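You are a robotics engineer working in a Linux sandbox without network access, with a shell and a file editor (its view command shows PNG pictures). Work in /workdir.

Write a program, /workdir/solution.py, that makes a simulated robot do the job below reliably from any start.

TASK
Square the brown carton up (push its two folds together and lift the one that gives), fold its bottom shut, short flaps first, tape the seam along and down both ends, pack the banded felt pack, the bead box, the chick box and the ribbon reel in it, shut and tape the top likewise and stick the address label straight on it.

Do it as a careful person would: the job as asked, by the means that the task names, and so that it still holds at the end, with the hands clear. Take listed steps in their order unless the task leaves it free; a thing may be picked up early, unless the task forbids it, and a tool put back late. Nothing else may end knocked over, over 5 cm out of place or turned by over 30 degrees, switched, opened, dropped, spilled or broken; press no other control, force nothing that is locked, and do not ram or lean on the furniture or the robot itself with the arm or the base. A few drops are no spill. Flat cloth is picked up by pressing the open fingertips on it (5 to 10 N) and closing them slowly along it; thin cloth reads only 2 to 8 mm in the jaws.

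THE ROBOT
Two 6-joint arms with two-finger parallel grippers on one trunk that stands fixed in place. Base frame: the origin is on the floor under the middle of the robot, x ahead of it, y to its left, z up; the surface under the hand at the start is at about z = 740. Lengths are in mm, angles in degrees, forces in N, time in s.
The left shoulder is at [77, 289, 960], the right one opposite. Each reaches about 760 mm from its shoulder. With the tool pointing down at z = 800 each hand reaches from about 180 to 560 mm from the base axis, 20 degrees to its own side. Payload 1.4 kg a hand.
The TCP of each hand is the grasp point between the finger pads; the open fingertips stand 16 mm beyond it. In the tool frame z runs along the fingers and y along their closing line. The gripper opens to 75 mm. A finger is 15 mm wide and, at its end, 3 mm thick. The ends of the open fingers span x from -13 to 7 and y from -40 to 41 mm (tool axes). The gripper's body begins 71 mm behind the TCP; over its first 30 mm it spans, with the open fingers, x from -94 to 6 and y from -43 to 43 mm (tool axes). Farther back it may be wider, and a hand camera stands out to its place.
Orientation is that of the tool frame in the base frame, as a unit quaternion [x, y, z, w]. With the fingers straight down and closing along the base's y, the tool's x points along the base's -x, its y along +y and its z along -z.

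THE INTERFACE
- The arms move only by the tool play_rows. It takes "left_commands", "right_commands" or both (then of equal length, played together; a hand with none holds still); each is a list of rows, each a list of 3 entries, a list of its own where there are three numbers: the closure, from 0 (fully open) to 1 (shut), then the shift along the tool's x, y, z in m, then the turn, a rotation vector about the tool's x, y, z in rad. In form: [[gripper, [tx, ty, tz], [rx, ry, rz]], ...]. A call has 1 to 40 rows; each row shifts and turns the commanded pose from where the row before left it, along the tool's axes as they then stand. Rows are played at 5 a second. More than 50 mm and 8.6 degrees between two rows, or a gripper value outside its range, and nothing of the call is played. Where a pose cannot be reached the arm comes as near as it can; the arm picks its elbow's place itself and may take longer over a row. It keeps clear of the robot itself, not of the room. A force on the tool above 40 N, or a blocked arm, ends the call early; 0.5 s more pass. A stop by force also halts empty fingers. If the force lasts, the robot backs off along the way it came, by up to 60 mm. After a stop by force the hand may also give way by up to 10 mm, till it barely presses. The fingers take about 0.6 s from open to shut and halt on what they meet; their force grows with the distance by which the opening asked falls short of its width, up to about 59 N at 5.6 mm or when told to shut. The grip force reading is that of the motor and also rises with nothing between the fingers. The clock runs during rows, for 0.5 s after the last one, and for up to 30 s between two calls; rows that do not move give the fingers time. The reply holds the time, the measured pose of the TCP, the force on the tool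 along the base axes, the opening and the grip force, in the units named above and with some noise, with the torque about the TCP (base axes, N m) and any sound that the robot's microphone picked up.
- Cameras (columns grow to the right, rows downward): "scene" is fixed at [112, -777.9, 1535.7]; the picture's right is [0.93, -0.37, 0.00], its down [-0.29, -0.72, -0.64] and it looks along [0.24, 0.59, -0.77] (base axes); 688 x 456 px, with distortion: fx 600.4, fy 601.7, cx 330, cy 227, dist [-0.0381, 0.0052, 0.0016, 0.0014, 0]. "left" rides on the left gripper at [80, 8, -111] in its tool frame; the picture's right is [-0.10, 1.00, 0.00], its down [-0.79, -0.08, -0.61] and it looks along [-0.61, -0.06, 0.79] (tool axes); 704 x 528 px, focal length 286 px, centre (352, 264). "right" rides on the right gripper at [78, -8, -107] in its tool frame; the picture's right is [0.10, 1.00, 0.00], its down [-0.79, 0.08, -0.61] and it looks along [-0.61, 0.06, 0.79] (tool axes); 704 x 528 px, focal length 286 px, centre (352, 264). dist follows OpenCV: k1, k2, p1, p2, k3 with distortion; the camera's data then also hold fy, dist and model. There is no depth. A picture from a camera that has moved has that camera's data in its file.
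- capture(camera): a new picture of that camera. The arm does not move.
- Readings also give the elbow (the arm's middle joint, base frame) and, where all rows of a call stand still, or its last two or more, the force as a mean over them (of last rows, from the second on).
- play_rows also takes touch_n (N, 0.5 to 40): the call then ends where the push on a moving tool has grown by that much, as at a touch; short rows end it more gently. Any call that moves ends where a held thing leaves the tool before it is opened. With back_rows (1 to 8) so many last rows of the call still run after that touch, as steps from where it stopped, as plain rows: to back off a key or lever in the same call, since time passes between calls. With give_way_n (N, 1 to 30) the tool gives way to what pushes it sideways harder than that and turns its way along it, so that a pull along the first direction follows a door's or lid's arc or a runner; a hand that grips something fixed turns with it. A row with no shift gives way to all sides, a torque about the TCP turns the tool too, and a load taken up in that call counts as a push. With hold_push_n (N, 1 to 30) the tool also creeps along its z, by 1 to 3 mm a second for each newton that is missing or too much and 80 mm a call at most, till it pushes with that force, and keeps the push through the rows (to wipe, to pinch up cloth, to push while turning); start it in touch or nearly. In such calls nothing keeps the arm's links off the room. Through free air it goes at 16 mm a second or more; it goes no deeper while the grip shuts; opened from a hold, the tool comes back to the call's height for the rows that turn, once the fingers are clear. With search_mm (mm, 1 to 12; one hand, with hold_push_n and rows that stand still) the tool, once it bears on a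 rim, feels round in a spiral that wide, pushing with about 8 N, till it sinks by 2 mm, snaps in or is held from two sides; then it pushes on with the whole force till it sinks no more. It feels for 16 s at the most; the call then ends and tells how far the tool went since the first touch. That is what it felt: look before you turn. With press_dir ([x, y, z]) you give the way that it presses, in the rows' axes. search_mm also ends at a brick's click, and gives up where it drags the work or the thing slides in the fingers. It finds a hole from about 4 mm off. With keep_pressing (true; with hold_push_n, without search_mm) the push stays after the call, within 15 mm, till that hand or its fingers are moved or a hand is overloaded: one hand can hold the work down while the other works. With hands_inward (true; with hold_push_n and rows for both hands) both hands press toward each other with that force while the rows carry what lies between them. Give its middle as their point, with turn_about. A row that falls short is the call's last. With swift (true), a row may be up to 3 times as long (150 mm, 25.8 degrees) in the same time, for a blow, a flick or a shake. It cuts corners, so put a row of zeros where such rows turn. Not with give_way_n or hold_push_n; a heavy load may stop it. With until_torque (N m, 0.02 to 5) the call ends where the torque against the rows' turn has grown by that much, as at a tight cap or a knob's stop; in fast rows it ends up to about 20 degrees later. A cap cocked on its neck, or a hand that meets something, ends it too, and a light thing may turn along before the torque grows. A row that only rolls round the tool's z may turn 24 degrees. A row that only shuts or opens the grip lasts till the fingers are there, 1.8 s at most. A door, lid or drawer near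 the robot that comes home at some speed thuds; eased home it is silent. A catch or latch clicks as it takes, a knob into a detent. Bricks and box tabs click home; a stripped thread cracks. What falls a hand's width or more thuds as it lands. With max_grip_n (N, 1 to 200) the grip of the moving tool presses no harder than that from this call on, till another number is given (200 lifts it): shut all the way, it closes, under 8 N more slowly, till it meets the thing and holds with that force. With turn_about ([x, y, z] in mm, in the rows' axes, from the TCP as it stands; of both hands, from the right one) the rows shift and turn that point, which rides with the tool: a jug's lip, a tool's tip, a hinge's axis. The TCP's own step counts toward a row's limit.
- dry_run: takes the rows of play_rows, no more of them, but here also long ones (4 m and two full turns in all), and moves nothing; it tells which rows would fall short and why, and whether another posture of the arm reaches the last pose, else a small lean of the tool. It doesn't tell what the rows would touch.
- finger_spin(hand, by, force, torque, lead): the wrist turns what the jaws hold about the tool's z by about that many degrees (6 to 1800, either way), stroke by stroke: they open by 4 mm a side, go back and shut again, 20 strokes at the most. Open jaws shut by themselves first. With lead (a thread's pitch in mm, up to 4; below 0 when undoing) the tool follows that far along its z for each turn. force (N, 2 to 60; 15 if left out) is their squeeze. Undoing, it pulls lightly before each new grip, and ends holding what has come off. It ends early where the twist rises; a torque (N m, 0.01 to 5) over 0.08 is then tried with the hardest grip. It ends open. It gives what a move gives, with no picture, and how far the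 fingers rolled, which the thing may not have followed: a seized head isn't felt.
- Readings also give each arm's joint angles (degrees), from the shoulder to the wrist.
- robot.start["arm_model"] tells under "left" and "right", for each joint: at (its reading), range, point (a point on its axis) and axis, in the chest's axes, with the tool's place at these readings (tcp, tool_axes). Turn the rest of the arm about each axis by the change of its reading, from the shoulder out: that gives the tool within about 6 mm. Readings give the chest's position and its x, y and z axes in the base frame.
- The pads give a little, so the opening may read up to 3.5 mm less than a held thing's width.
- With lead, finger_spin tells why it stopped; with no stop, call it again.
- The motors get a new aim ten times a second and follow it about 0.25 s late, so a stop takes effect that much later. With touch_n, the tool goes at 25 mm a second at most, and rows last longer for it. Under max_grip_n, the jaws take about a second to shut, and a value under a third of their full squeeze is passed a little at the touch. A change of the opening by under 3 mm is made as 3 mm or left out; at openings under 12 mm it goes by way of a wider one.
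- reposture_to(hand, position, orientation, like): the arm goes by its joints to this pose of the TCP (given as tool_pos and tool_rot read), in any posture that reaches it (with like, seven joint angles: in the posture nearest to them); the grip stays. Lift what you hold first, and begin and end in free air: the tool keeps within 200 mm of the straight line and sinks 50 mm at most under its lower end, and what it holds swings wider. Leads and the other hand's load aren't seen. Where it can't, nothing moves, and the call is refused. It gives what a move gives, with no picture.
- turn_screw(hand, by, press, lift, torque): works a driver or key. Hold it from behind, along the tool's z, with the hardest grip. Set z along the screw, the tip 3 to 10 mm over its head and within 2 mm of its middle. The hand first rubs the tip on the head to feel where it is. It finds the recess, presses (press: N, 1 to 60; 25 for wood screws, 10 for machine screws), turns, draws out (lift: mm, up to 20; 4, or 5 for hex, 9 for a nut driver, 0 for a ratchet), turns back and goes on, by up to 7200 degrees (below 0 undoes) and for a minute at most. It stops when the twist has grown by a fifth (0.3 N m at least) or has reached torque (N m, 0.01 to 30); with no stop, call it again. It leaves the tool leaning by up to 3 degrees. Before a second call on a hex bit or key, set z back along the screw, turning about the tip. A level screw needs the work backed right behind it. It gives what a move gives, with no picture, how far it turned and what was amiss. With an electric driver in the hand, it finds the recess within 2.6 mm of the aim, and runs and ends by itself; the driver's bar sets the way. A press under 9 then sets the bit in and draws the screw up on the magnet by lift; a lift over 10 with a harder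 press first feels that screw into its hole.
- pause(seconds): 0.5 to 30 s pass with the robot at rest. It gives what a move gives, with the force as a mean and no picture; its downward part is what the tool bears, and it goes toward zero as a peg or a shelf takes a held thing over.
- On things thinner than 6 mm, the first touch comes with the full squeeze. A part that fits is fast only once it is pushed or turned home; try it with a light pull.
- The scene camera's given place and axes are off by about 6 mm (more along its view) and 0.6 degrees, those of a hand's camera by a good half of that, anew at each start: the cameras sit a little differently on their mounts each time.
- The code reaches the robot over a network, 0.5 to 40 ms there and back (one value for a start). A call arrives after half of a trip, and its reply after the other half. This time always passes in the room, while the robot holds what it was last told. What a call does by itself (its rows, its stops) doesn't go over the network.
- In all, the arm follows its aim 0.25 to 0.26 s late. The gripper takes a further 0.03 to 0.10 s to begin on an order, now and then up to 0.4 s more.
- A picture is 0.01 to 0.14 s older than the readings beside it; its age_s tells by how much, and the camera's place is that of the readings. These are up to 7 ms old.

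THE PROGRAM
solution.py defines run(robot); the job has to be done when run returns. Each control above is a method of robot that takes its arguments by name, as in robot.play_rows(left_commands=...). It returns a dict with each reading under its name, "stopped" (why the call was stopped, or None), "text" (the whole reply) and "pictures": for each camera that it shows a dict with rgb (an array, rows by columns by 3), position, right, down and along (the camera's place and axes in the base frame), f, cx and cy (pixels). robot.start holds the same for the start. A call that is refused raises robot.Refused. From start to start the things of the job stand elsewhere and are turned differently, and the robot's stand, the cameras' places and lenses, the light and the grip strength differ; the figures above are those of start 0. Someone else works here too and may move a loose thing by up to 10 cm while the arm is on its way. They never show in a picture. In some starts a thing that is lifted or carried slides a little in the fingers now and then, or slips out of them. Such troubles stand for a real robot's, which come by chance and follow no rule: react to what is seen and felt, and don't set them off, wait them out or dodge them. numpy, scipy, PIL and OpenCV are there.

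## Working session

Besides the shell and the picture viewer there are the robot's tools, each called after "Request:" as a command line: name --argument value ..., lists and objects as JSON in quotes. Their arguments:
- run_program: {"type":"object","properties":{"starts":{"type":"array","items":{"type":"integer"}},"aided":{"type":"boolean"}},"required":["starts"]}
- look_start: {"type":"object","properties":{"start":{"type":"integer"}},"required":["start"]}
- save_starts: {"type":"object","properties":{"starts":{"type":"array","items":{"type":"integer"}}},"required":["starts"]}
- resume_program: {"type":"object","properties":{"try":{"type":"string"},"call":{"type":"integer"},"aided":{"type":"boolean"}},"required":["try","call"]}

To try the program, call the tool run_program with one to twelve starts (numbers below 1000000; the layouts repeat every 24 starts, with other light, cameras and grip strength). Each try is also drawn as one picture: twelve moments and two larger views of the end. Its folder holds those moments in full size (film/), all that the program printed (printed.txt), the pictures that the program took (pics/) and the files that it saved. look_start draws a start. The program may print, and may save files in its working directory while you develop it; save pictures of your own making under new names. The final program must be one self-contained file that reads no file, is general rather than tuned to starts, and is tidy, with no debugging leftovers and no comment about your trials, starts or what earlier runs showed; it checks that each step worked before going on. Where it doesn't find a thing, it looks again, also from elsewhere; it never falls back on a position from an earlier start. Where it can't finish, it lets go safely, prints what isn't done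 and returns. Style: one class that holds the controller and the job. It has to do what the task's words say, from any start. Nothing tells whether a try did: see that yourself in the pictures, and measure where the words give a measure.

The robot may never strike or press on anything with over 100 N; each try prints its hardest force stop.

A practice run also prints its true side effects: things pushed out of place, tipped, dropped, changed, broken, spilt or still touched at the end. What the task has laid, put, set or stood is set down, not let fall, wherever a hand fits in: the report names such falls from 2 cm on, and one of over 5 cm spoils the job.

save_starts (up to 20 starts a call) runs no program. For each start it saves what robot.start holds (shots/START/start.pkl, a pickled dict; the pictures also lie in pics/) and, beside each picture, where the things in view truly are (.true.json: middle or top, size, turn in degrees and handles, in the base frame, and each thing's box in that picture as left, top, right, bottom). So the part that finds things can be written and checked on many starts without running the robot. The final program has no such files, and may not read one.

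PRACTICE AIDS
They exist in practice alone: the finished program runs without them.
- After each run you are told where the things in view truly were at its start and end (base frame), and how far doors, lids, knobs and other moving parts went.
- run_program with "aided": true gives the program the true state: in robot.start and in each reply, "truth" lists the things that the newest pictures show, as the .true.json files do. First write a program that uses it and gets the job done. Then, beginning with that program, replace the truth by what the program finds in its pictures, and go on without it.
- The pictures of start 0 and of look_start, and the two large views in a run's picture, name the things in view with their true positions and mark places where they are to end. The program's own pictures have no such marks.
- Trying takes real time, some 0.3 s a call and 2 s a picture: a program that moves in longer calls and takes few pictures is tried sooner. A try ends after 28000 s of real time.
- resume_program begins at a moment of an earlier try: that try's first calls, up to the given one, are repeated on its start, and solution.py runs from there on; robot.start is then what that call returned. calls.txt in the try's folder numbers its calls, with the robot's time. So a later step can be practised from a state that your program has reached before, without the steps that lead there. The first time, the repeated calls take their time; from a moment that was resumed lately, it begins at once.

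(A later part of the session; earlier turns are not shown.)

```bash
cd /workdir && cat src/35_look.py src/38_room.py
```

```text
    # ------------------------------------------------------------------ seeing

    def view(self, hand):
        """A new picture; the table in the camera's first one sets what counts as white."""
        picture = self.call("capture", camera=hand)["pictures"][hand]
        if hand not in self.white:
            view = View(hand, self.angles(hand), picture, 1)
            colours = view.sample(view.rgb, view.pixels(MAP[60:130, 60:250], self.error[hand])).reshape(-1, 3)
            colours = colours[np.ptp(colours, axis=1) < 0.22 * colours.max(1)]
            self.white[hand] = np.median(colours[colours.sum(1) > 0.7 * np.percentile(colours.sum(1), 80)], 0)
        return View(hand, self.angles(hand), picture, self.white[hand])

    def from_above(self, views, masks, height):
        """A map of the share of the views in whose masks each spot at a height above the table lies."""
        votes, seen, points = 0, 0.02, MAP + height * Z
        for view, mask in zip(views, masks):
            pixels = view.pixels(points, self.error[view.hand])
            sight = view.camera(self.error[view.hand])[0] - points
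            weight = unit(sight)[..., 2] ** 4 * np.nan_to_num(view.sample(mask | (1 - view.hidden()), pixels))
            votes, seen = votes + weight * np.nan_to_num(view.sample(mask, pixels)), seen + weight
        return np.float32(votes / seen)

    def search(self, views, name):
        """Places and turns at which a thing's colour shows from above, the best first."""
        model, scores = rigid_model(name, (0, 0, 0)), []
        top = max(centre[2] + np.abs(axes[2]) @ half for centre, axes, half in model["shape"](model["guess"]))
        share = self.from_above(views, [view.patches(model["colour"]) for view in views], top - TABLE - 3)
        grid = np.stack(np.meshgrid(*[np.arange(-80, 81) * MAP_STEP] * 2, 0, indexing="ij"), -1)[:, :, 0]
        for deg in TURNS[name]:
            gaps = block_gaps(grid, [footprint(block) for block in model["shape"]((0, 0, deg))])
            inside, ring = gaps < 2, (gaps > 8) & (gaps < 30)
            scores.append(cv2.filter2D(share, -1, inside / inside.sum() - 0.7 * ring / ring.sum(), borderType=cv2.BORDER_CONSTANT))
        scores = np.array(scores)
        for _ in range(3):
            way, *cell = np.unravel_index(scores.argmax(), scores.shape)
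            yield vec(*MAP[tuple(cell)][:2], TURNS[name][way])
            scores[:, np.linalg.norm(MAP - MAP[tuple(cell)], axis=-1) < 70] = -1

    def fit(self, views, models, slack, gates=GATES, hints=()):
        """Fit things to the outlines in some views, and with them the errors of the arms that took the views.

        A model holds a colour, a function that gives blocks, a guess of its arguments and how far they may be off.
        Gates tell, in falling order, by how many pixels an outline may miss. A hint gives residuals of an arm's errors.
        Tells for each thing its arguments and how many points of outline agree with it.
        """
        hands = {view.hand for view in views}
        state = {**{name: model["guess"] for name, model in models.items()}, **{hand: self.error[hand] for hand in hands}}
        guess, spread = {**state, **self.calibration}, {**{name: model["spread"] for name, model in models.items()}, **dict.fromkeys(hands, slack)}
        edges = {name: [view.outline(model["colour"]) for view in views] for name, model in models.items()}
        owner = {name: np.repeat(np.arange(len(views)), [edge.shape[1] for edge in edges[name]]) for name in models}
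        edges = {name: np.concatenate(edges[name], 1) for name in models}

        def misses(state, chosen, side=0):
            origins, axes = (np.array(part) for part in zip(*[view.camera(state[view.hand]) for view in views]))
            return [views[0].focal * ray_gaps(origins[owner[name][some]], apply(axes[owner[name][some]], edges[name][side, some]),
                                              models[name]["shape"](state[name])) for name, some in chosen.items()]

        def residuals(state):
            return np.concatenate([weights * np.concatenate(misses(state, chosen))] + [hint(state) for hint in hints]
                                  + [(state[key] - guess[key]) / spread[key] for key in state])

        every = {name: np.arange(len(owner[name])) for name in models}
        for gate in gates:
            chosen, weights = {}, []
            for name, miss, outer in zip(models, misses(state, every), misses(state, every, 1)):
                some = np.flatnonzero((np.abs(miss) < 2.5 * gate) & (outer - miss > 0.5))
                chosen[name] = some = some[::1 + len(some) // 500]
                trust = 1 / (1 + (miss[some] / gate) ** 2) ** 2
                total = np.bincount(owner[name][some], trust, len(views))[owner[name][some]]
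                weights.append(np.sqrt(trust * np.minimum(8 / total, 0.5)) / max(0.7, gate / 6))
            weights, free = np.concatenate(weights), [(key, step) for key in state for step in np.diag(spread[key]) if step.max() > 0.02]
            now = residuals(state)
            slopes = np.array([residuals({**state, key: state[key] + step / 100}) - now for key, step in free]).T * 100
            for (key, step), amount in zip(free, np.linalg.lstsq(slopes, -now, rcond=None)[0]):
                state[key] = state[key] + amount * step
        self.error = {**self.error, **{hand: state[hand] for hand in hands}}
        return {name: (state[name], np.sum((np.abs(miss) < 1.5) & (outer - miss > 0.5)))
                for name, miss, outer in zip(models, misses(state, every), misses(state, every, 1))}

    def match(self, views, colour, blocks):
        """How well blocks agree with the views, up to 1: their colour fills them and ends at their outline."""
        pixels = np.stack(np.meshgrid(np.arange(3, 704, 5), np.arange(3, 528, 5)), -1).reshape(-1, 2)
        counts = np.zeros((2, 2))
        for view in views:
            origin, axes = view.camera(self.error[view.hand])
            gaps = view.focal * ray_gaps(origin[None], view.rays(pixels) @ axes.T, blocks)
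            filled, plain, hidden = (image[pixels[:, 1], pixels[:, 0]] for image in (view.patches(colour), view.mask(colour), view.hidden()))
            shown = (hidden == 0) | (plain == 1)
            for row, (zone, right) in enumerate((((-12 < gaps) & (gaps < -2), filled), ((2 < gaps) & (gaps < 12), 1 - plain))):
                counts[row] += right[zone & shown].sum(), (zone & shown).sum()
        return (counts[:, 0] / (counts[:, 1] + 3)).sum() - 1

    def best_fit(self, views, model, shifts, slack=0 * SLACK):
        """Fit a thing from several guesses; tells how well the best fit matches, and its arguments."""
        fits = []
        for shift in shifts:
            guess = model["guess"] + np.pad(shift, (0, len(model["guess"]) - 3))
            self.error = {**self.error, **{view.hand: self.calibration[view.hand] for view in views}}
            arguments, count = self.fit(views, {"thing": {**model, "guess": guess}}, slack + 0.001)["thing"]
            fits.append((count, arguments, self.error))
        _, arguments, self.error = max(fits, key=lambda fit: fit[0])
        return self.match(views, model["colour"], model["shape"](arguments)), arguments

    def find(self, views, name):
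        """Search the whole table for a thing; tells how well it matches, and its place."""
        turns = (0, 45, 90, 135) if name.endswith("box") else (0,)
        fits = []
        for place in self.search(views, name):
            fits.append(self.best_fit(views, rigid_model(name, place), [deg * Z for deg in turns]))
            if fits[-1][0] > FAIR_MATCH:
                break
        return max(fits, key=lambda fit: fit[0])

    def right_way_round(self, views, place):
        """The flat carton's outline is the same after half a turn, but the slots between its flaps lie off its middle."""
        other = vec(*place[:2] + 2 * HALF_WIDTH * heading(place[2])[:2], place[2] + 180)
        across, along = combinations((-100, -85, -70, 70, 85, 100), range(34, 47, 2))
        slots = np.column_stack([along, across, 10 + 0 * along]).reshape(6, -1, 3)

        def darkness(place):
            origin, axes = on_table(place)
            values = np.vstack([view.sample(view.value, view.pixels(origin + slots @ axes.T, self.error[view.hand])) for view in views])
            return np.nanmedian(values.min(1) / values.max(1))

        return min((place, other), key=darkness)

    def note(self, name, place):
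        self.places[name] = place
        self.blocks.update(bulk(name, place))

    def expect(self, box, upper, lower, skew=0.0):
        """Note the opened carton's pose, the angles of its flaps and its skew."""
        self.box, self.bends = box, np.r_[skew, upper, lower]
        self.forget("carton")
        self.blocks.update({f"carton {number}": block for number, block in enumerate(placed(panels(skew, upper, lower), *box))})

    def model(self, name):
        return carton_model(self.box, self.bends) if name == "carton" else rigid_model(name, self.places[name])

    def adopt(self, name, arguments):
        if name == "carton":
            centre, axes = self.box
            self.expect((vec(*arguments[:2], centre[2]), turn(Z, arguments[2]) @ axes), arguments[4:8], arguments[8:], arguments[3])
        else:
            self.note(name, arguments)
        if "carton" in name:
            self.last_seen = self.box, self.bends

    def recall(self, box, bends):
        """Take the carton to be as it was at some time, flat or opened, and tell by which name it goes then."""
        if box:
            self.expect(box, bends[1:5], bends[5:], bends[0])
            return "carton"
        self.box = self.bends = None
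        self.forget("carton")
        self.note("flat carton", self.places["flat carton"])
        return "flat carton"

    def corners(self, name):
        """Points that move with a thing."""
        model = self.model(name)
        return np.array([centre for centre, _, _ in model["shape"](model["guess"])[:4]])

    def overview(self, target, hands=SIDE, slant=1.0):
        """Views of a spot from afar, one from each hand that is free and can get there."""
        sight, tasks = ATTITUDES @ SIGHT, {}
        for hand in hands:
            if not self.held[hand]:
                wish = unit(slant * (0.5 * X - 0.8 * SIDE[hand] * Y) - 1.4 * Z)
                place = target - 340 * sight
                dislike = 40 * (1 - sight @ wish) + ((self.solve(hand, place, ATTITUDES, CAMERA) - PARKED) ** 2).sum(1) / 2500
                task = dict(knots=[dict(place=place, axes=ATTITUDES, dislike=dislike, blocks=self.surroundings())],
                            point=CAMERA, opening=STROKE)
                way = self.plan(hand, **task)
                tasks.update({hand: task} if way and way["cost"] < 16 else {})
        if not tasks:
            raise NoWay("the hands find no way to look")
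        ways = self.plan_both("look", tasks) if len(tasks) == 2 else {
            hand: self.plan_one(hand, "look", **task) for hand, task in tasks.items()}
        self.arrive(ways)
        return [self.view(hand) for hand in ways]

    def glance(self, name, hands):
        """Look at a thing from where the hands are; tells whether it shows near its place."""
        views, model = [self.view(hand) for hand in hands], self.model(name)
        score, arguments = self.best_fit(views, {**model, "spread": np.minimum(model["spread"], 3)}, [0 * Z], SLACK)
        if score < GOOD_MATCH:
            score, arguments = self.best_fit(views, model, [0 * Z], SLACK)
        if name == "carton":
            self.error = dict(self.calibration)
            return score > FAIR_MATCH and np.linalg.norm((arguments - model["guess"])[:3] * vec(1, 1, 1.5)) < 7
        if score > FAIR_MATCH:
            self.note(name, arguments)
        return score > FAIR_MATCH

    def find_opened(self, views, model):
        """Search for the opened carton round its place, and where the most of its colour shows."""
        share = cv2.blur(self.from_above(views, [view.patches("carton") for view in views], HALF_HEIGHT), (41, 41))
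        shift = (MAP[np.unravel_index(share.argmax(), share.shape)] - self.box[0]) * (1 - Z)
        return self.best_fit(views, model, SHIFTS + [shift + deg * Z for deg in (0, -30, 30)])

    def spot(self, views, name):
        """Look for a thing in some views, near its place first; tells how well it matches, and its model's arguments."""
        model = self.model(name)
        score, arguments = self.best_fit(views, model, [0 * Z])
        if score < GOOD_MATCH + 0.1 * (name == "carton"):
            other = self.find_opened(views, model) if name == "carton" else self.find(views, name)
            score, arguments = other if other[0] > score + 0.03 else (score, arguments)
        return score, self.right_way_round(views, arguments) if name == "flat carton" and score > GOOD_MATCH else arguments

    def locate(self, name):
        """Look for a thing from afar, at last from all round, and tell the views that show it.

        The carton may be as it is expected to be, or still as it was last seen.
        """
        target, states = self.corners(name).mean(0), [(self.box, self.bends)]
        if "carton" in name and self.last_seen[1] is not self.bends:
            states.append(self.last_seen)
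        for look in (lambda: self.overview(target), lambda: self.overview(target, slant=0.3), self.tour):
            with suppress(Trouble):
                views, found = look(), []
                for state in states:
                    if not found or found[0][0] < SURE_MATCH:
                        found.append((*self.spot(views, self.recall(*state) if "carton" in name else name), state))
                score, arguments, state = max(found, key=lambda fit: fit[0])
                good = score > (FAIR_MATCH if name in GOODS else GOOD_MATCH - 0.1 * ("carton" not in name))
                if "carton" in name:
                    name = self.recall(*(state if good else states[0]))
                if good:
                    self.adopt(name, arguments)
                    return views
        raise Trouble(f"the {name} can't be found as it should be")

    def on_top(self, views):
        """Maps, one for each view, of how strong the colour of the carton's top is, in steps of 2 mm from its middle."""
        centre, axes = self.box
        grid = np.stack(np.meshgrid(np.arange(-104, 105, 2), np.arange(-74, 75, 2), HALF_HEIGHT + CARD / 2, indexing="ij"), -1)[:, :, 0]
        return np.array([view.sample(view.saturation, view.pixels(centre + grid @ axes.T, self.error[view.hand])) for view in views])

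    def tour(self, scatter=0.0):
        """Views of the whole table from both hands."""
        views = []
        for hand in ("right", "left"):
            self.park(OTHER[hand])
            for q in SURVEY[hand] + scatter * self.random.normal(size=np.shape(SURVEY[hand])):
                if margin(q) > 1 and self.clearance(hand, q, self.surroundings()) > 5:
                    with suppress(Trouble):
                        self.travel({hand: q}, {hand: self.opening[hand] if self.held[hand] else STROKE})
                        views.append(self.view(hand))
        return views

    def survey(self, views):
        """Find all things, and with them the errors of both arms."""
        hints = [fingertip_hint([view for view in views if view.hand == hand]) for hand in SIDE]
        name = "flat carton"
        place = self.fit(views, {name: rigid_model(name, next(self.search(views, name)))}, UNKNOWN, GATES, hints)[name][0]
        self.calibration = self.error
        models = {name: rigid_model(name, self.right_way_round(views, place))}
        models.update({name: rigid_model(name, self.find(views, name)[1]) for name in TURNS if name not in models})
        self.calibration = dict.fromkeys(SIDE, np.zeros(15))
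        for name, (place, _) in self.fit(views, models, UNKNOWN, GATES[2:], hints).items():
            self.note(name, place)
        self.calibration = self.error
        bare = self.from_above(views, [np.uint8((view.saturation < 0.12) & (view.value > 0.55)) for view in views], 0) > 0.6
        covered = block_gaps(MAP, [footprint(block) for name, place in self.places.items() for block in bulk(name, place).values()]) < 0
        self.corner = table_corner(cv2.morphologyEx(np.uint8(bare | covered), cv2.MORPH_CLOSE, np.ones((15, 15))))
        return {name: self.match(views, model["colour"], model["shape"](self.places[name])) for name, model in models.items()}

    # ------------------------------------------------------------------ making room

    def ashore(self, block):
        """How far a level block stays from the table's near and left edges; beyond them, zero."""
        return max(((spots(block)[:, :2] - self.corner) * vec(1, -1)).min(), 0)

    def gap(self, names, zones):
        """How far some things stay from some zones."""
        return min(block_gaps(spots(block), zones).min() for name in names for block in bulk(name, self.places[name]).values())

    def work_zones(self, work):
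        """Where the opened carton stands while it is shut, is turned over, and stands while it is packed."""
        return [patch((*work, WORK_AZIMUTH), -135, 135, 100), patch((*work, 0), -125, 115, 95), patch(PACKING, -125, 125, 95)]

    def flat_zones(self, goal):
        """Where the flat carton and the fingers go as it is drawn to a place, squared there and taken to be shut."""
        start, squared = self.places["flat carton"], vec(*goal[:2] + SLIDE * heading(goal[2])[:2], goal[2])
        return ([patch(between(start, goal, share), -110, 260, 124) for share in np.linspace(0.1, 1, 6)] + [patch(goal, -145, 290, 25)]
                + [patch(place, -115, 115, 120) for place in np.linspace(squared, (*self.work, WORK_AZIMUTH - 180), 4)[:3]])

    def choose_work(self, best):
        """The place near the best one for both hands at which the carton has the most room while it is shut."""

        def dislike(work):
            zones = self.work_zones(work)
            return (np.linalg.norm((work - best) / vec(12, 30)) ** 2 + np.maximum(25 - self.gap(["feeder"], zones), 0) / 3
                    + (self.ashore(patch((*work, WORK_AZIMUTH), -100, 100, 65)) == 0) * (450 - work[0]) / 5
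                    + sum(self.gap([name], zones) < 0 for name in GOODS if name in self.blocks))

        self.work = min(best + np.column_stack(combinations((-10, 0, 10), range(-45, 31, 15))), key=dislike)

    def awkwardness(self, goal):
        """How ill a place suits the squaring: for the arms' reach, the table's edge and the things that are in the way."""
        steps = [(2, 0, 0, 14, 0), (2, 18, 1, 0, 0), (30, 6, 0, 0, 0), (80, 4, 0, 0, 0), (105, 4, 0, 0, SLIDE)]
        ways, zones = self.squaring(on_table(goal), steps, dict.fromkeys(SIDE, 0)), self.flat_zones(goal)
        fixed = self.surroundings("table", "carton", *GOODS)
        shortfalls = [(16 - margin(way["aims"]).min()) / 5 for way in ways.values()]
        shortfalls += [(20 - self.clearance(hand, way["q"], fixed, way["opening"]).min()) / 8 for hand, way in ways.items()]
        shortfalls += [(15 - self.gap(["feeder", "gun"], zones)) / 6, (15 - self.gap(["feeder"], [patch(goal, SLIDE - 195, 0, 124)])) / 6,
                       (370 - goal[0]) / 15, 3 * (self.ashore(patch(goal, -125, 270, 70)) == 0)]
        return (np.maximum(shortfalls, 0) ** 2).sum()

    def squaring_place(self, leeway):
        """The flat carton's own place if that is nearly as good as the best one near it, else the best one."""
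        place = self.places["flat carton"]
        best = min(np.column_stack(combinations(range(350, 451, 20), range(-240, -89, 25), (-96, -90))),
                   key=lambda goal: self.awkwardness(goal) + np.linalg.norm(goal - place) / 100 + np.linalg.norm(goal - FLAT_PLACE) / 70
                   + 0.7 * sum(self.gap([name], self.flat_zones(goal)) < 10 for name in GOODS))
        near = np.linalg.norm((place - best) * vec(1, 1, 2)) < 4 * leeway
        return place if near or self.awkwardness(place) < self.awkwardness(best) + leeway else best

    def free_places(self, name, zones, near):
        """Places for a thing that lie clear of the zones and of the other things, the roomiest and nearest first."""
        others = [footprint(block) for block in self.surroundings("table", name)]
        x, y, azimuth = combinations(np.arange(200, 620, 15), np.arange(-110, 380, 15), range(-90, 90, 30))
        points = np.column_stack([x, y, 0 * x + TABLE])[:, None] + spots((0 * Z, np.eye(3), GOODS[name])) @ np.swapaxes(turn(Z, azimuth), 1, 2)
        room = block_gaps(points, others).min(1)
        free = block_gaps(points, others + zones).min(1) > 20
        dislike = np.maximum(55 - room, 0) / 8 + np.hypot(x - near[0], y - near[1]) / 60
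        for index in np.flatnonzero(free)[np.argsort(dislike[free])]:
            place = vec(x[index], y[index], azimuth[index])
            if self.ashore(bulk(name, place)[name]) > 14:
                yield place

    def tidy(self, zones):
        for name in sorted(GOODS, key=lambda name: self.places[name][1]):
            self.achieve(f"move the {name} out of the way", lambda: self.move_thing(
                name, chain(self.free_places(name, zones, STORE), self.free_places(name, [], STORE))), lambda: self.gap([name], zones) >= 8)

    def plan_drag(self, poses, arms, push=7, above=50):
        """Ways on which both hands press on a face, far apart, and draw it along; a function gives its middle and axes."""
        steps = [(0, above, 0), (0, 4, 0), *[(share, 0, push) for share in (0, 0.33, 0.67, 1)], (1, 4, 0), (1, above, 0)]
        tools, blocks, choices = ATTITUDES[ATTITUDES[:, 2, 2] < -cos(30)], self.surroundings("carton", "table"), []
        for arm in arms:
            arm = arm * np.sign((poses(0.33)[1] @ arm)[1])
            with suppress(Trouble):
                choices.append(self.plan_both("draw the carton", {hand: dict(point=TIP, opening=0, touching=True, knots=[
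                    press_knot(poses(share)[0] + poses(share)[1] @ (height * Z + SIDE[hand] * arm), Z, force, blocks, tools)
                    for share, height, force in steps]) for hand in SIDE}))
                choices[-1]["left"]["cost"] += (200 - np.linalg.norm(arm)) / 4
        return min(choices, key=lambda ways: sum(way["cost"] for way in ways.values()), default={"left": None})

    def draw_flat(self, goal):
        def place(share):
            start = self.places["flat carton"]
            return between(start, goal, share * 45 / max(abs(goal[2] - start[2]), 45))

        def face(share):
            origin, axes = on_table(place(share))
            return origin + axes @ vec(HALF_WIDTH, 0, 7), axes

        self.follow(self.approach("flat carton", lambda: self.plan_drag(face, DRAG_ARMS)), range(1, 8))
        self.note("flat carton", place(1))
        self.locate("flat carton")

    def make_room(self):
        """Move the goods that are in the way, and draw the flat carton to where the hands can square it."""
        self.choose_work(WORK)
        for leeway in (2.5, 2.5, 3, 4, 6, 8):
            goal = self.squaring_place(leeway)
            self.tidy(self.work_zones(self.work) + self.flat_zones(goal))
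            if goal is self.places["flat carton"]:
                return
            self.draw_flat(goal)
        raise Trouble("the flat carton doesn't come to where it has room")
```

```bash
cd /workdir && cat src/20_carton.py src/27_goods.py src/60_fold.py
```

```text
TIP = vec(-0.5, 0, 16)
ATTITUDES = attitudes()
OUTSIDE = vec(HALF_LENGTH + CARD, HALF_WIDTH + CARD, HALF_HEIGHT)
GAUGE_LEAN = 24.0
GAUGE = {hand: fold / sin(GAUGE_LEAN) - 6 for hand, fold in (("left", 4.0), ("right", 9.2))}
GAUGE_TIP = {hand: vec(-3, -SIDE[hand] * (GAUGE[hand] / 2 + 3), 16) for hand in SIDE}
CROSSWISE = OUTSIDE[[1, 0, 2]]
OPEN, SHUT = (0, 0, 0, 0), (90, 90, 90, 90)

# Where the arms work best: on the flat carton, on its bottom, on its top, and as they pack it.
FLAT_PLACE, SLIDE = vec(400, -130, -90), 65.0
WORK, TOP_WORK, WORK_AZIMUTH, PACKING = vec(425, -100), vec(445, -100), 141.0, vec(410, -265, 170)
LAG = vec(11, -9)  # by so much a carton that hangs from its flap trails the hand
TOP_ARMS = [vec(x, y, 0) for x, y in ((90, 22), (90, -22))]
DRAG_ARMS = [vec(x, y, 0) for x, y in ((160, 0), (155, 95), (155, -95), (85, 100), (85, -100))]
FLAPS = {"right": (0, 1), "left": (0, -1), "far": (1, 1), "near": (1, -1)}


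def upright(centre, axes):
    """The pose of a standing carton, with z up and x along its seam to the right."""
    return centre, frame(Z, axes[:, 0] * np.sign(axes[:, 0] @ (X - Y)))


def crosswise(box):
    """The same pose, with x across the seam."""
    return box[0], box[1] @ turn(Z, -90)


def crease(box, name):
    """The middle of an upper flap's crease, the way out of its wall and its half length."""
    (centre, axes), (axis, sign) = box, FLAPS[name]
    out = sign * axes[:, axis]
    return (centre + out * (OUTSIDE[axis] - CARD / 2) + Z * (SHORT_CREASE, HALF_HEIGHT)[axis], out,
            (HALF_WIDTH, HALF_LENGTH)[axis])


def on_flap(box, name, deg, radius, along=0.0, off=CARD / 2):
    """A point on the outside of an upper flap that is folded in by an angle, and the flap's normal."""
    middle, out, _ = crease(box, name)
    normal = cos(deg) * out + sin(deg) * Z
    return middle + radius * (cos(deg) * Z - sin(deg) * out) + off * normal + along * np.cross(Z, out), normal


def open_carton(box, folds):
    """Blocks for the walls of a standing carton and for those upper flaps whose angles are given."""
    blocks = []
    for name in FLAPS:
        middle, out, half = crease(box, name)
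        blocks.append((vec(*middle[:2], (middle[2] + TABLE) / 2), frame(Z, out), vec(CARD / 2, half, (middle[2] - TABLE) / 2)))
        if name in folds:
            point, normal = on_flap(box, name, folds[name], FLAP / 2, off=0)
            blocks.append((point, frame(unit(point - middle), normal), vec(CARD / 2, half, FLAP / 2)))
    return blocks


def whole_carton(box, ends, size=OUTSIDE):
    """One block round a carton whose flaps stand out by so much at its two ends."""
    (centre, axes), (below, above) = box, ends
    return centre + axes[:, 2] * (above - below) / 2, axes, size + Z * (above + below) / 2


def tube(box, hinge, ends, size):
    """Blocks for a carton whose flaps stand out at its ends, without the flap at the hinge."""
    (centre, axes), out = box, -(HALF_HEIGHT + FLAP / 2) * Z
    flaps = [(out + side * (size[0] - CARD / 2) * X, vec(CARD / 2, size[1], FLAP / 2)) for side in (1, -1)]
    flaps += [(out - hinge[1] * Y, vec(size[0], CARD / 2, FLAP / 2))]
    return [(centre + axes @ middle, axes, half) for middle, half in flaps] + [whole_carton(box, (0, ends[1]), size)]


def lowest_point(block):
    return block[0][2] - np.abs(block[1][2]) @ block[2]


def press_knot(point, normal, force, blocks, axes=ATTITUDES):
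    """A knot at which the shut fingertips push on a face; they hold best with their ends or narrow sides."""
    local = apply(np.swapaxes(axes, -1, -2), normal)
    dislike = (1 + local[..., 2]) / 2 + 4 * np.maximum(np.abs(local[..., 1]) - 0.3, 0)
    return dict(place=point + times(np.abs(local) @ vec(7.5, 3, 0), normal), axes=axes, force=-force * normal,
                blocks=blocks, dislike=np.where(local[..., 2] > 0.15, np.inf, dislike))


def hook_knot(box, name, deg, radius, force, blocks, opening, along=0.0, rise=0.0):
    """A knot at which the jaws straddle a flap's edge and the outer finger's pad pushes the flap."""
    point, normal = on_flap(box, name, deg, radius, along)
    out = crease(box, name)[1]
    tilt, lean, swivel, side = combinations(range(-40, 51, 8), range(-60, 61, 10), (-20, -10, 0, 10, 20), (1, -1))
    across = np.cross(Z, out)
    fingers = times(cos(lean), -times(cos(tilt), Z) - times(sin(tilt), out)) + times(sin(lean), across)
    axes = frame(fingers, times(side, across)) @ turn(Z, swivel)
    inward = axes[:, :, 1] * -np.sign(axes[:, :, 1] @ out)[:, None]
    local = apply(np.swapaxes(axes, 1, 2), normal)
    place = point + rise * Z + inward * opening / 2 + times(7.5 * np.abs(local[:, 0]), normal)
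    slant = tilt + max(deg, 0)
    dislike = (swivel / 20) ** 2 + (lean / 60) ** 2 + (np.maximum(slant - 100, 0) / 25) ** 2
    return dict(place=place, axes=axes, force=-force * normal, blocks=blocks,
                dislike=np.where((slant >= 0) & (slant < 145), dislike, np.inf))


def fold_knot(box, name, deg, radius, force, rub, blocks):
    """A knot at which the shut fingertips push a flap from above, and by a share of that toward its crease."""
    axes = ATTITUDES[ATTITUDES[:, 2, 2] < -cos(55)]
    knot = press_knot(*on_flap(box, name, deg, radius), force, blocks, axes)
    inward = sin(deg) * crease(box, name)[1] - cos(deg) * Z
    return {**knot, "force": knot["force"] + rub * force * cos(deg) * inward, "dislike": 5 * (1 + axes[:, 2, 2])}


def pinch_knot(box, name, inward, depth, force, blocks):
    """A knot at which the jaws straddle an end wall and its folded flap, off the middle, where the hand has room."""
    middle, out, _ = crease(box, name)
    tilts = (0,) if depth >= 0 else (-16, -8, 0, 8, 16)
    tilt, lean, side, along = combinations(tilts, (-16, -8, 0, 8, 16), (1, -1), (5, 15, 25, 35))
    across = times(side, np.cross(Z, out))
    fingers = times(sin(lean), across) + times(sin(tilt), out) - times(cos(lean) * cos(tilt), Z)
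    return dict(place=middle - inward * out - depth * Z + times(along, across), force=-force * Z, blocks=blocks,
                axes=frame(fingers, across), dislike=(np.abs(lean) + np.abs(tilt)) / 20)


def standing(place, azimuth, height):
    """The pose of a carton that stands with its z down and its x to the right at this azimuth."""
    along = -heading(azimuth)
    return vec(*place, TABLE + height), np.column_stack([along, np.cross(-Z, along), -Z])


def lying(place, azimuth, size=OUTSIDE):
    """The pose of a carton on its side, with its z away from the robot."""
    along = -heading(azimuth)
    return vec(*place, TABLE + size[1]), np.column_stack([along, -Z, np.cross(Z, along)])


# The goods: half their sizes, and for each its side of the carton, how far out it lies and what it lies on.
GOODS = {"felt pack": vec(55.5, 26.5, 13), "bead box": vec(35, 22.5, 14), "chick box": vec(42.5, 20, 17.5),
         "ribbon reel": vec(27, 27, 12)}
STOWAGE = {"felt pack": (1, 31, None), "bead box": (1, 35, "felt pack"), "chick box": (-1, 37, None),
           "ribbon reel": (-1, 33, "chick box")}
FLOOR, MOST_LEAN, STORE = 7.0, 52, vec(370, 130)
DOWN = frame(-Z, X)


def filled(half):
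    """Balls (x, y, z, radius) that fill a flat block."""
    reach = half[:2] - half[2]
    x, y = combinations(np.linspace(-reach[0], reach[0], 4), (-reach[1], reach[1]))
    return np.column_stack([x, y, 0 * x, 0 * x + half[2]])


def spins(half):
    """The turns after which a thing lies as before."""
    return np.arange(0, 360, 15 if half[0] == half[1] else 180)


# The label: how far the fingertips reach on to it, how much its free part droops, and its place on the carton.
PINCH, DROOP, LABEL_SPOT = 14.0, 13.0, vec(0, -28, HALF_HEIGHT + CARD / 2)
LABEL_BALLS = np.array([(x, y, z, 22) for x in (-25, 25) for y, z in ((0, 40), (-12, 95), (12, 95))], float)


def label_knot(label, grips, pitch, place, blocks):
    """A knot at which the fingertips hold the label by its faces, at a place in its level axes; the jaws slope down."""
    centre, axes = label
    return dict(place=centre + apply(axes, place), axes=axes @ turn(X, -pitch) @ grips, blocks=blocks)

    # ------------------------------------------------------------------ folding the flaps

    def approach_flaps(self, what, knots, opening, touching=True):
        """Bring both hands to the start of ways whose knots a function gives for each of them."""
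        self.bring(self.work, WORK_AZIMUTH)
        return self.approach("carton", lambda: self.plan_both(what, {
            hand: dict(knots=knots(hand), point=TIP, opening=opening, touching=touching) for hand in SIDE}))

    def see_flaps(self, upper):
        self.expect(self.box, upper, self.bends[5:], self.bends[0])
        return self.locate("carton")

    def fold_short(self):
        """Both hands hook the short flaps and draw them in against each other, so that the carton stays put.

        A skew carton is pushed near its sharp corners, which squares it as the flaps go in.
        """
        steps = ((-12, 0, 45), (-12, 0, 0), (0, 1, 0), (12, 2, 0), (28, 4, 0), (45, 4.5, 0), (62, 4.5, 0),
                 (80, 4.5, 0), (94, 4.5, 0), (70, 1, 0), (42, 0, 0), (38, 0, 30))

        def knots(hand):
            blocks = self.surroundings("carton") + open_carton(self.box, {"far": -3, "near": -3})
            return [hook_knot(self.box, hand, deg, 55, force, blocks, 30, 0.9 * self.bends[0], rise) for deg, force, rise in steps]

        ways = self.approach_flaps("fold the short flaps", knots, 30)
        self.track(ways, range(1, 9), gain=0.5, most=9)
        self.call("pause", seconds=2)
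        self.follow(ways, range(9, len(steps)), mm=15)
        self.see_flaps((48, 48, 0, 0))

    def crease_short(self):
        """Each hand pinches a short flap far down toward its wall, so that it stays level when it springs back."""
        wide, narrow = 66, 26
        steps = ((-52, 0), (-25, 0.5), (0, 3), (14, 4.5), (26, 4.5), (40, 4.5))

        def knots(hand):
            blocks = self.surroundings("carton") + open_carton(self.box, {"far": 0, "near": 0})[2:]
            return [pinch_knot(self.box, hand, (narrow - CARD) / 2, *step, blocks) for step in steps]

        ways = self.approach_flaps("crease the short flaps", knots, wide, touching=False)
        trim = self.track(ways, range(1, 5))
        trim = self.track(ways, [5, 5], trim, opening=narrow)
        short = max(self.pose(hand, point=TIP)[0][2] - self.pose(hand, way["q"][5], TIP)[0][2] for hand, way in ways.items())
        self.call("pause", seconds=22)
        self.track(ways, [4], trim, opening=wide)
        self.follow(ways, [2, 1, 0], mm=15)
        if short > 15:
            raise Trouble("a short flap didn't go down")
        self.see_flaps((90, 90, 0, 0))

    def fold_long(self):
        """Both hands push the long flaps down, in step lest the carton slide, and hold them till they have taken a set.

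        A flap that has been folded is too weak to push against: then the other is folded alone, with a hand at the wall.
        """
        steps = ((-22, 57), (-6, 57), (5, 57), (13, 57), (21, 57), (30, 56), (40, 55), (50, 55), (62, 54), (75, 53), (88, 50))
        rests = dict(zip(SIDE, self.bends[3:5] * (self.bends[3:5] > 12)))
        down = [(deg, radius, np.clip((deg - min(rests.values())) / 19, 0, 1) * FLAP_TORQUE / radius) for deg, radius in steps]

        def knots(hand):
            name, others = {"left": "far", "right": "near"}[hand], self.surroundings("carton")
            if rests[hand] > rests[OTHER[hand]]:
                blocks = others + open_carton(self.box, {name: 0})
                pushes = [(20, 0), (3, 0), *[(0, force * cos(deg)) for deg, _, force in down[2:]], (5, 0), (15, 0), (25, 0)]
                return [press_knot(*on_flap(self.box, name, 0, -9, off=CARD / 2 + gap), force, blocks) for gap, force in pushes]
            return [fold_knot(self.box, name, deg, radius, force, 0.6 if any(rests.values()) else 0.25,
                              others + open_carton(self.box, dict(zip(FLAPS, (90, 90, max(deg, 0), max(deg, 0))))))
                    for deg, radius, force in down + [(62, 57, 0), (35, 61, 0), (10, 70, 0)]]

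        ways = self.approach_flaps("fold the long flaps", knots, 0)
        self.track(ways, range(8, 11), self.track(ways, range(1, 8), within=4.5))
        self.call("pause", seconds=15)
        self.follow(ways, range(11, 14), mm=15)
        self.see_flaps((90, 90, 47, 47))
```

```bash
cd /workdir && cat src/80_pack.py
```

```text
    # ------------------------------------------------------------------ the goods

    def plan_pick(self, hand, name, place, lean):
        """A way down to a thing, which the jaws take across its width; the hand leans by so much at the most."""
        centre, axes, half = bulk(name, place)[name]
        slanted = lean > 0
        tilt, roll, spin, aside = combinations(np.arange(-lean, lean + 1, 4), range(-20, 21, 10) if slanted else (0,), spins(half),
                                               (-1, 0, 1) if slanted and half[0] > half[1] else (0,))
        tool = axes @ turn(Z, spin) @ DOWN @ turn(Y, tilt) @ turn(X, roll)
        tip = TIP + times(np.where(half[0] > half[1], 9, 2), X)
        depth = np.minimum(13 + np.abs(roll) / 2 + np.abs(tilt) / 10, 2 * half[2] - 5 - np.abs(roll) / 2 - 10 * np.abs(sin(tilt)))
        place = centre + times(half[2] - depth, Z) + times(aside * (half[0] - 17), axes[:, 0])
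        knots = [dict(place=place + times(height, unit(Z - tool[:, :, 2])), axes=tool, blocks=self.surroundings(name),
                      dislike=np.abs(tilt) / 6 + np.abs(roll) / 3 + 6 * np.abs(aside)) for height in (80, 40, 0)]
        return self.plan(hand, knots, tip, min(2 * half[1] + 22, STROKE), PARKED, rigid=True, touching=True)

    def grip_on(self, hand, name, q):
        """The pose that a thing takes in the tool's frame when the jaws shut on it at these joint angles."""
        position, tool = self.pose(hand, q)
        return tool.T @ (self.blocks[name][0] - position) * vec(1, 0, 1), frame(tool[2] * vec(1, 0, 1), X + 0.01 * Z)

    def pick(self, hand, name, lean):
        """Take a thing and lift it."""
        way = self.approach(name, lambda: {hand: self.plan_pick(hand, name, self.places[name], lean)})[hand]
        self.follow({hand: way}, [1], mm=15)
        self.settle(hand, way["q"][2])
        half, (point, held) = GOODS[name], self.grip_on(hand, name, self.angles(hand))
        squeeze, least = (9, 2 * half[1] - 18) if name == "felt pack" else (20, 2 * half[2] - 4)
        if not least < self.jaws(hand, 0, max_grip_n=squeeze) < 2 * half[1] + 4:
            self.let_go(hand, way["opening"])
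            self.follow({hand: way}, [1, 0], mm=20)
            raise Trouble(f"the fingers missed the {name}")
        balls, self.way_back = filled(half), way
        self.hold(hand, name, (point, held), np.column_stack([point + balls[:, :3] @ held.T, balls[:, 3]]))
        self.follow({hand: way}, [1, 0], mm=20)

    def plan_set(self, hand, name, grip, place):
        """A way on which a held thing comes down on the table."""
        (point, held), (centre, axes, half) = grip, bulk(name, place)[name]
        knots = [dict(place=centre + height * Z, axes=axes @ turn(Z, spins(half)) @ held.T, blocks=self.surroundings("table", name))
                 for height in (70, 20, 0)]
        return self.plan(hand, knots, point, 2 * half[1] + 14, PARKED, rigid=True)

    def pickers(self, name, place):
        """The ways of those hands that can take a thing at a place nearly as well as either, the best first."""
        ways = {hand: self.plan_pick(hand, name, place, MOST_LEAN) for hand in SIDE}
        hands = sorted(filter(ways.get, SIDE), key=lambda hand: ways[hand]["cost"])
        return {hand: ways[hand] for hand in hands if ways[hand]["cost"] < ways[hands[0]]["cost"] + 6 + 10 * self.attempt}

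    def draw_clear(self, name, takeable):
        """Press on a thing that the jaws can't get at, and draw it to a place nearby at which they can."""
        others = [footprint(block) for block in self.surroundings("table", "back", name)]
        tools, push = ATTITUDES[ATTITUDES[:, 2, 2] < -cos(55)], 12 if name == "gun" else 5

        def room(place):
            blocks = bulk(name, place).values()
            return min(min(block_gaps(spots(block), others).min(), self.ashore(block) or -99) for block in blocks)

        def planner():
            start = self.places[name]
            centre, _, half = next(iter(bulk(name, start).values()))
            shifts = [length * heading(deg) for length in (60, 100, 140, 180) for deg in (180, 150, 210, 120, 240, 90, 270, 30, 330)]
            for shift in shifts:
                if min(room(start + share * shift) for share in (0.3, 0.6, 1)) > min(room(start), 15) - 2 and takeable(start + 0.7 * shift):
                    knots = [press_knot(centre + share * shift + (half[2] + height) * Z, Z, force, self.within_reach(name), tools)
                             for share, height, force in ((0, 60, 0), (0, 4, 0), (0, 0, push), (0.5, 0, push), (1, 0, push), (0.9, 4, 0), (0.9, 60, 0))]
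                    return self.best_hand(lambda hand: self.plan(hand, knots, TIP, 0, PARKED, touching=True))
            raise NoWay(f"the {name} lies out of reach")

        self.follow(self.approach(name, planner), range(1, 7))
        self.locate(name)

    def move_thing(self, name, places):
        """Take a thing to the first of some places that a hand can bring it to."""
        grips = {hand: self.grip_on(hand, name, way["q"][2]) for hand, way in self.pickers(name, self.places[name]).items()}
        if not grips:
            return self.draw_clear(name, lambda place: self.pickers(name, place))
        for place in places:
            for hand, grip in grips.items():
                if self.plan_set(hand, name, grip, place):
                    self.pick(hand, name, MOST_LEAN)
                    return self.set_down(hand, chain([place], places))
        raise NoWay(f"there is no room for the {name}")

    def set_down(self, hand, places):
        """Set a held thing down at the first of some places that the hand can reach, else where it was taken."""
        name, grip = self.held[hand]
        ways = ((self.plan_set(hand, name, grip, place), place) for place in places)
        way, place = next((pair for pair in ways if pair[0]), (self.way_back, self.places[name]))
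        self.park(OTHER[hand])
        self.arrive({hand: {**way, "opening": 0}})
        self.follow({hand: way}, [1], mm=15)
        self.settle(hand, way["q"][2])
        self.let_go(hand, way["opening"])
        self.note(name, place)
        self.follow({hand: way}, [1, 0], mm=20)

    def plan_stow(self, box, name, grip):
        """A way on which the right hand lowers a thing into the carton.

        The short flaps will sweep both ends of the carton, so the things lie in two stacks across its middle. The
        hand nearly fills the carton; it leans so as to reach the sides.
        """
        (centre, axes), (point, held), half = box, grip, GOODS[name]
        side, out, under = STOWAGE[name]
        floor = TABLE + FLOOR + (2 * GOODS[under][2] if under else 0)
        last = axes @ turn(X, side * 18) @ frame(-Z, -X)
        place = vec(*centre[:2], floor + 3 + np.abs(last[2] @ held) @ half) + axes @ vec(6, side * out, 0) - last @ (point * Z)
        blocks = self.surroundings("carton") + open_carton(box, dict.fromkeys(FLAPS, 0))
        knots = []
        for height in (205, 170, 135, 105, 80, 60, 40, 22, 0):
            pitch, ahead, back, rise = combinations(np.arange(0, height / 5 + 1, 5), np.arange(0, height / 6 + 1, 8),
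                                                    np.linspace(0, min(5 + height / 3, out), 4), (0,) if height else (0, 3, 6, 9, 12))
            knots.append(dict(place=place + times(height + rise, Z) + times(ahead, axes[:, 0]) - times(side * back, axes[:, 1]),
                              axes=axes @ turn(X, side * 18) @ turn(Y, -pitch) @ frame(-Z, -X), blocks=blocks,
                              dislike=rise / 3 + 3 * back * (height == 0)))
        way = self.plan("right", knots, 0 * Z, 2 * half[1] + 7, PARKED)
        return way and {**way, "opening": 0}

    def stow(self):
        name, grip = self.held["right"]
        ways = self.approach("carton", lambda: {"right": self.plan_stow(self.box, name, grip)})
        self.follow(ways, [1, 2], mm=16)
        trim = self.track(ways, range(3, 9), gain=0.5, most=4, mm=12)
        self.let_go("right", 2 * GOODS[name][1] + 7)
        self.forget(name)
        self.follow(ways, range(7, -1, -1), trim=trim, mm=16)

    def handovers(self, name):
        """Places beside the carton from which the right hand can take a thing upright."""
        for y, x, azimuth in zip(*combinations((-40, -70, -10, 20), (400, 370, 430), (-20, -45, 5, 30, -70))):
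            if self.ashore(bulk(name, (x, y, azimuth))[name]) > 10 and self.plan_pick("right", name, (x, y, azimuth), 0):
                yield vec(x, y, azimuth)

    def shows_inside(self, name, view):
        """Whether a thing's colour shows inside the open carton."""
        pixels = np.argwhere(view.mask(name))[:, ::-1]
        origin, axes = view.camera(self.error[view.hand])
        rays = view.rays(pixels) @ axes.T
        rim = origin + times((self.box[0][2] + HALF_HEIGHT - origin[2]) / rays[:, 2], rays)
        return (np.abs((rim - self.box[0]) @ self.box[1]) < OUTSIDE + 5 * Z).all(1).sum() > 120

    def look_inside(self, name):
        self.park("left")
        return self.shows_inside(name, *self.overview(self.box[0] + 20 * Z, ["right"], 0))

    def pack(self, name):
        if self.attempt and self.look_inside(name):
            return self.forget(name)
        self.bring(PACKING[:2], PACKING[2])
        for _ in range(3):
            if not self.plan_pick("right", name, self.places[name], 0):
                self.move_thing(name, chain(self.handovers(name), self.free_places(name, [], WORK)))
        self.pick("right", name, 0)
        self.stow()
        if not (self.shows_inside(name, self.view("right")) or self.look_inside(name)):
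            self.note(name, self.places[name])
            raise Trouble(f"the {name} doesn't show in the carton")
```

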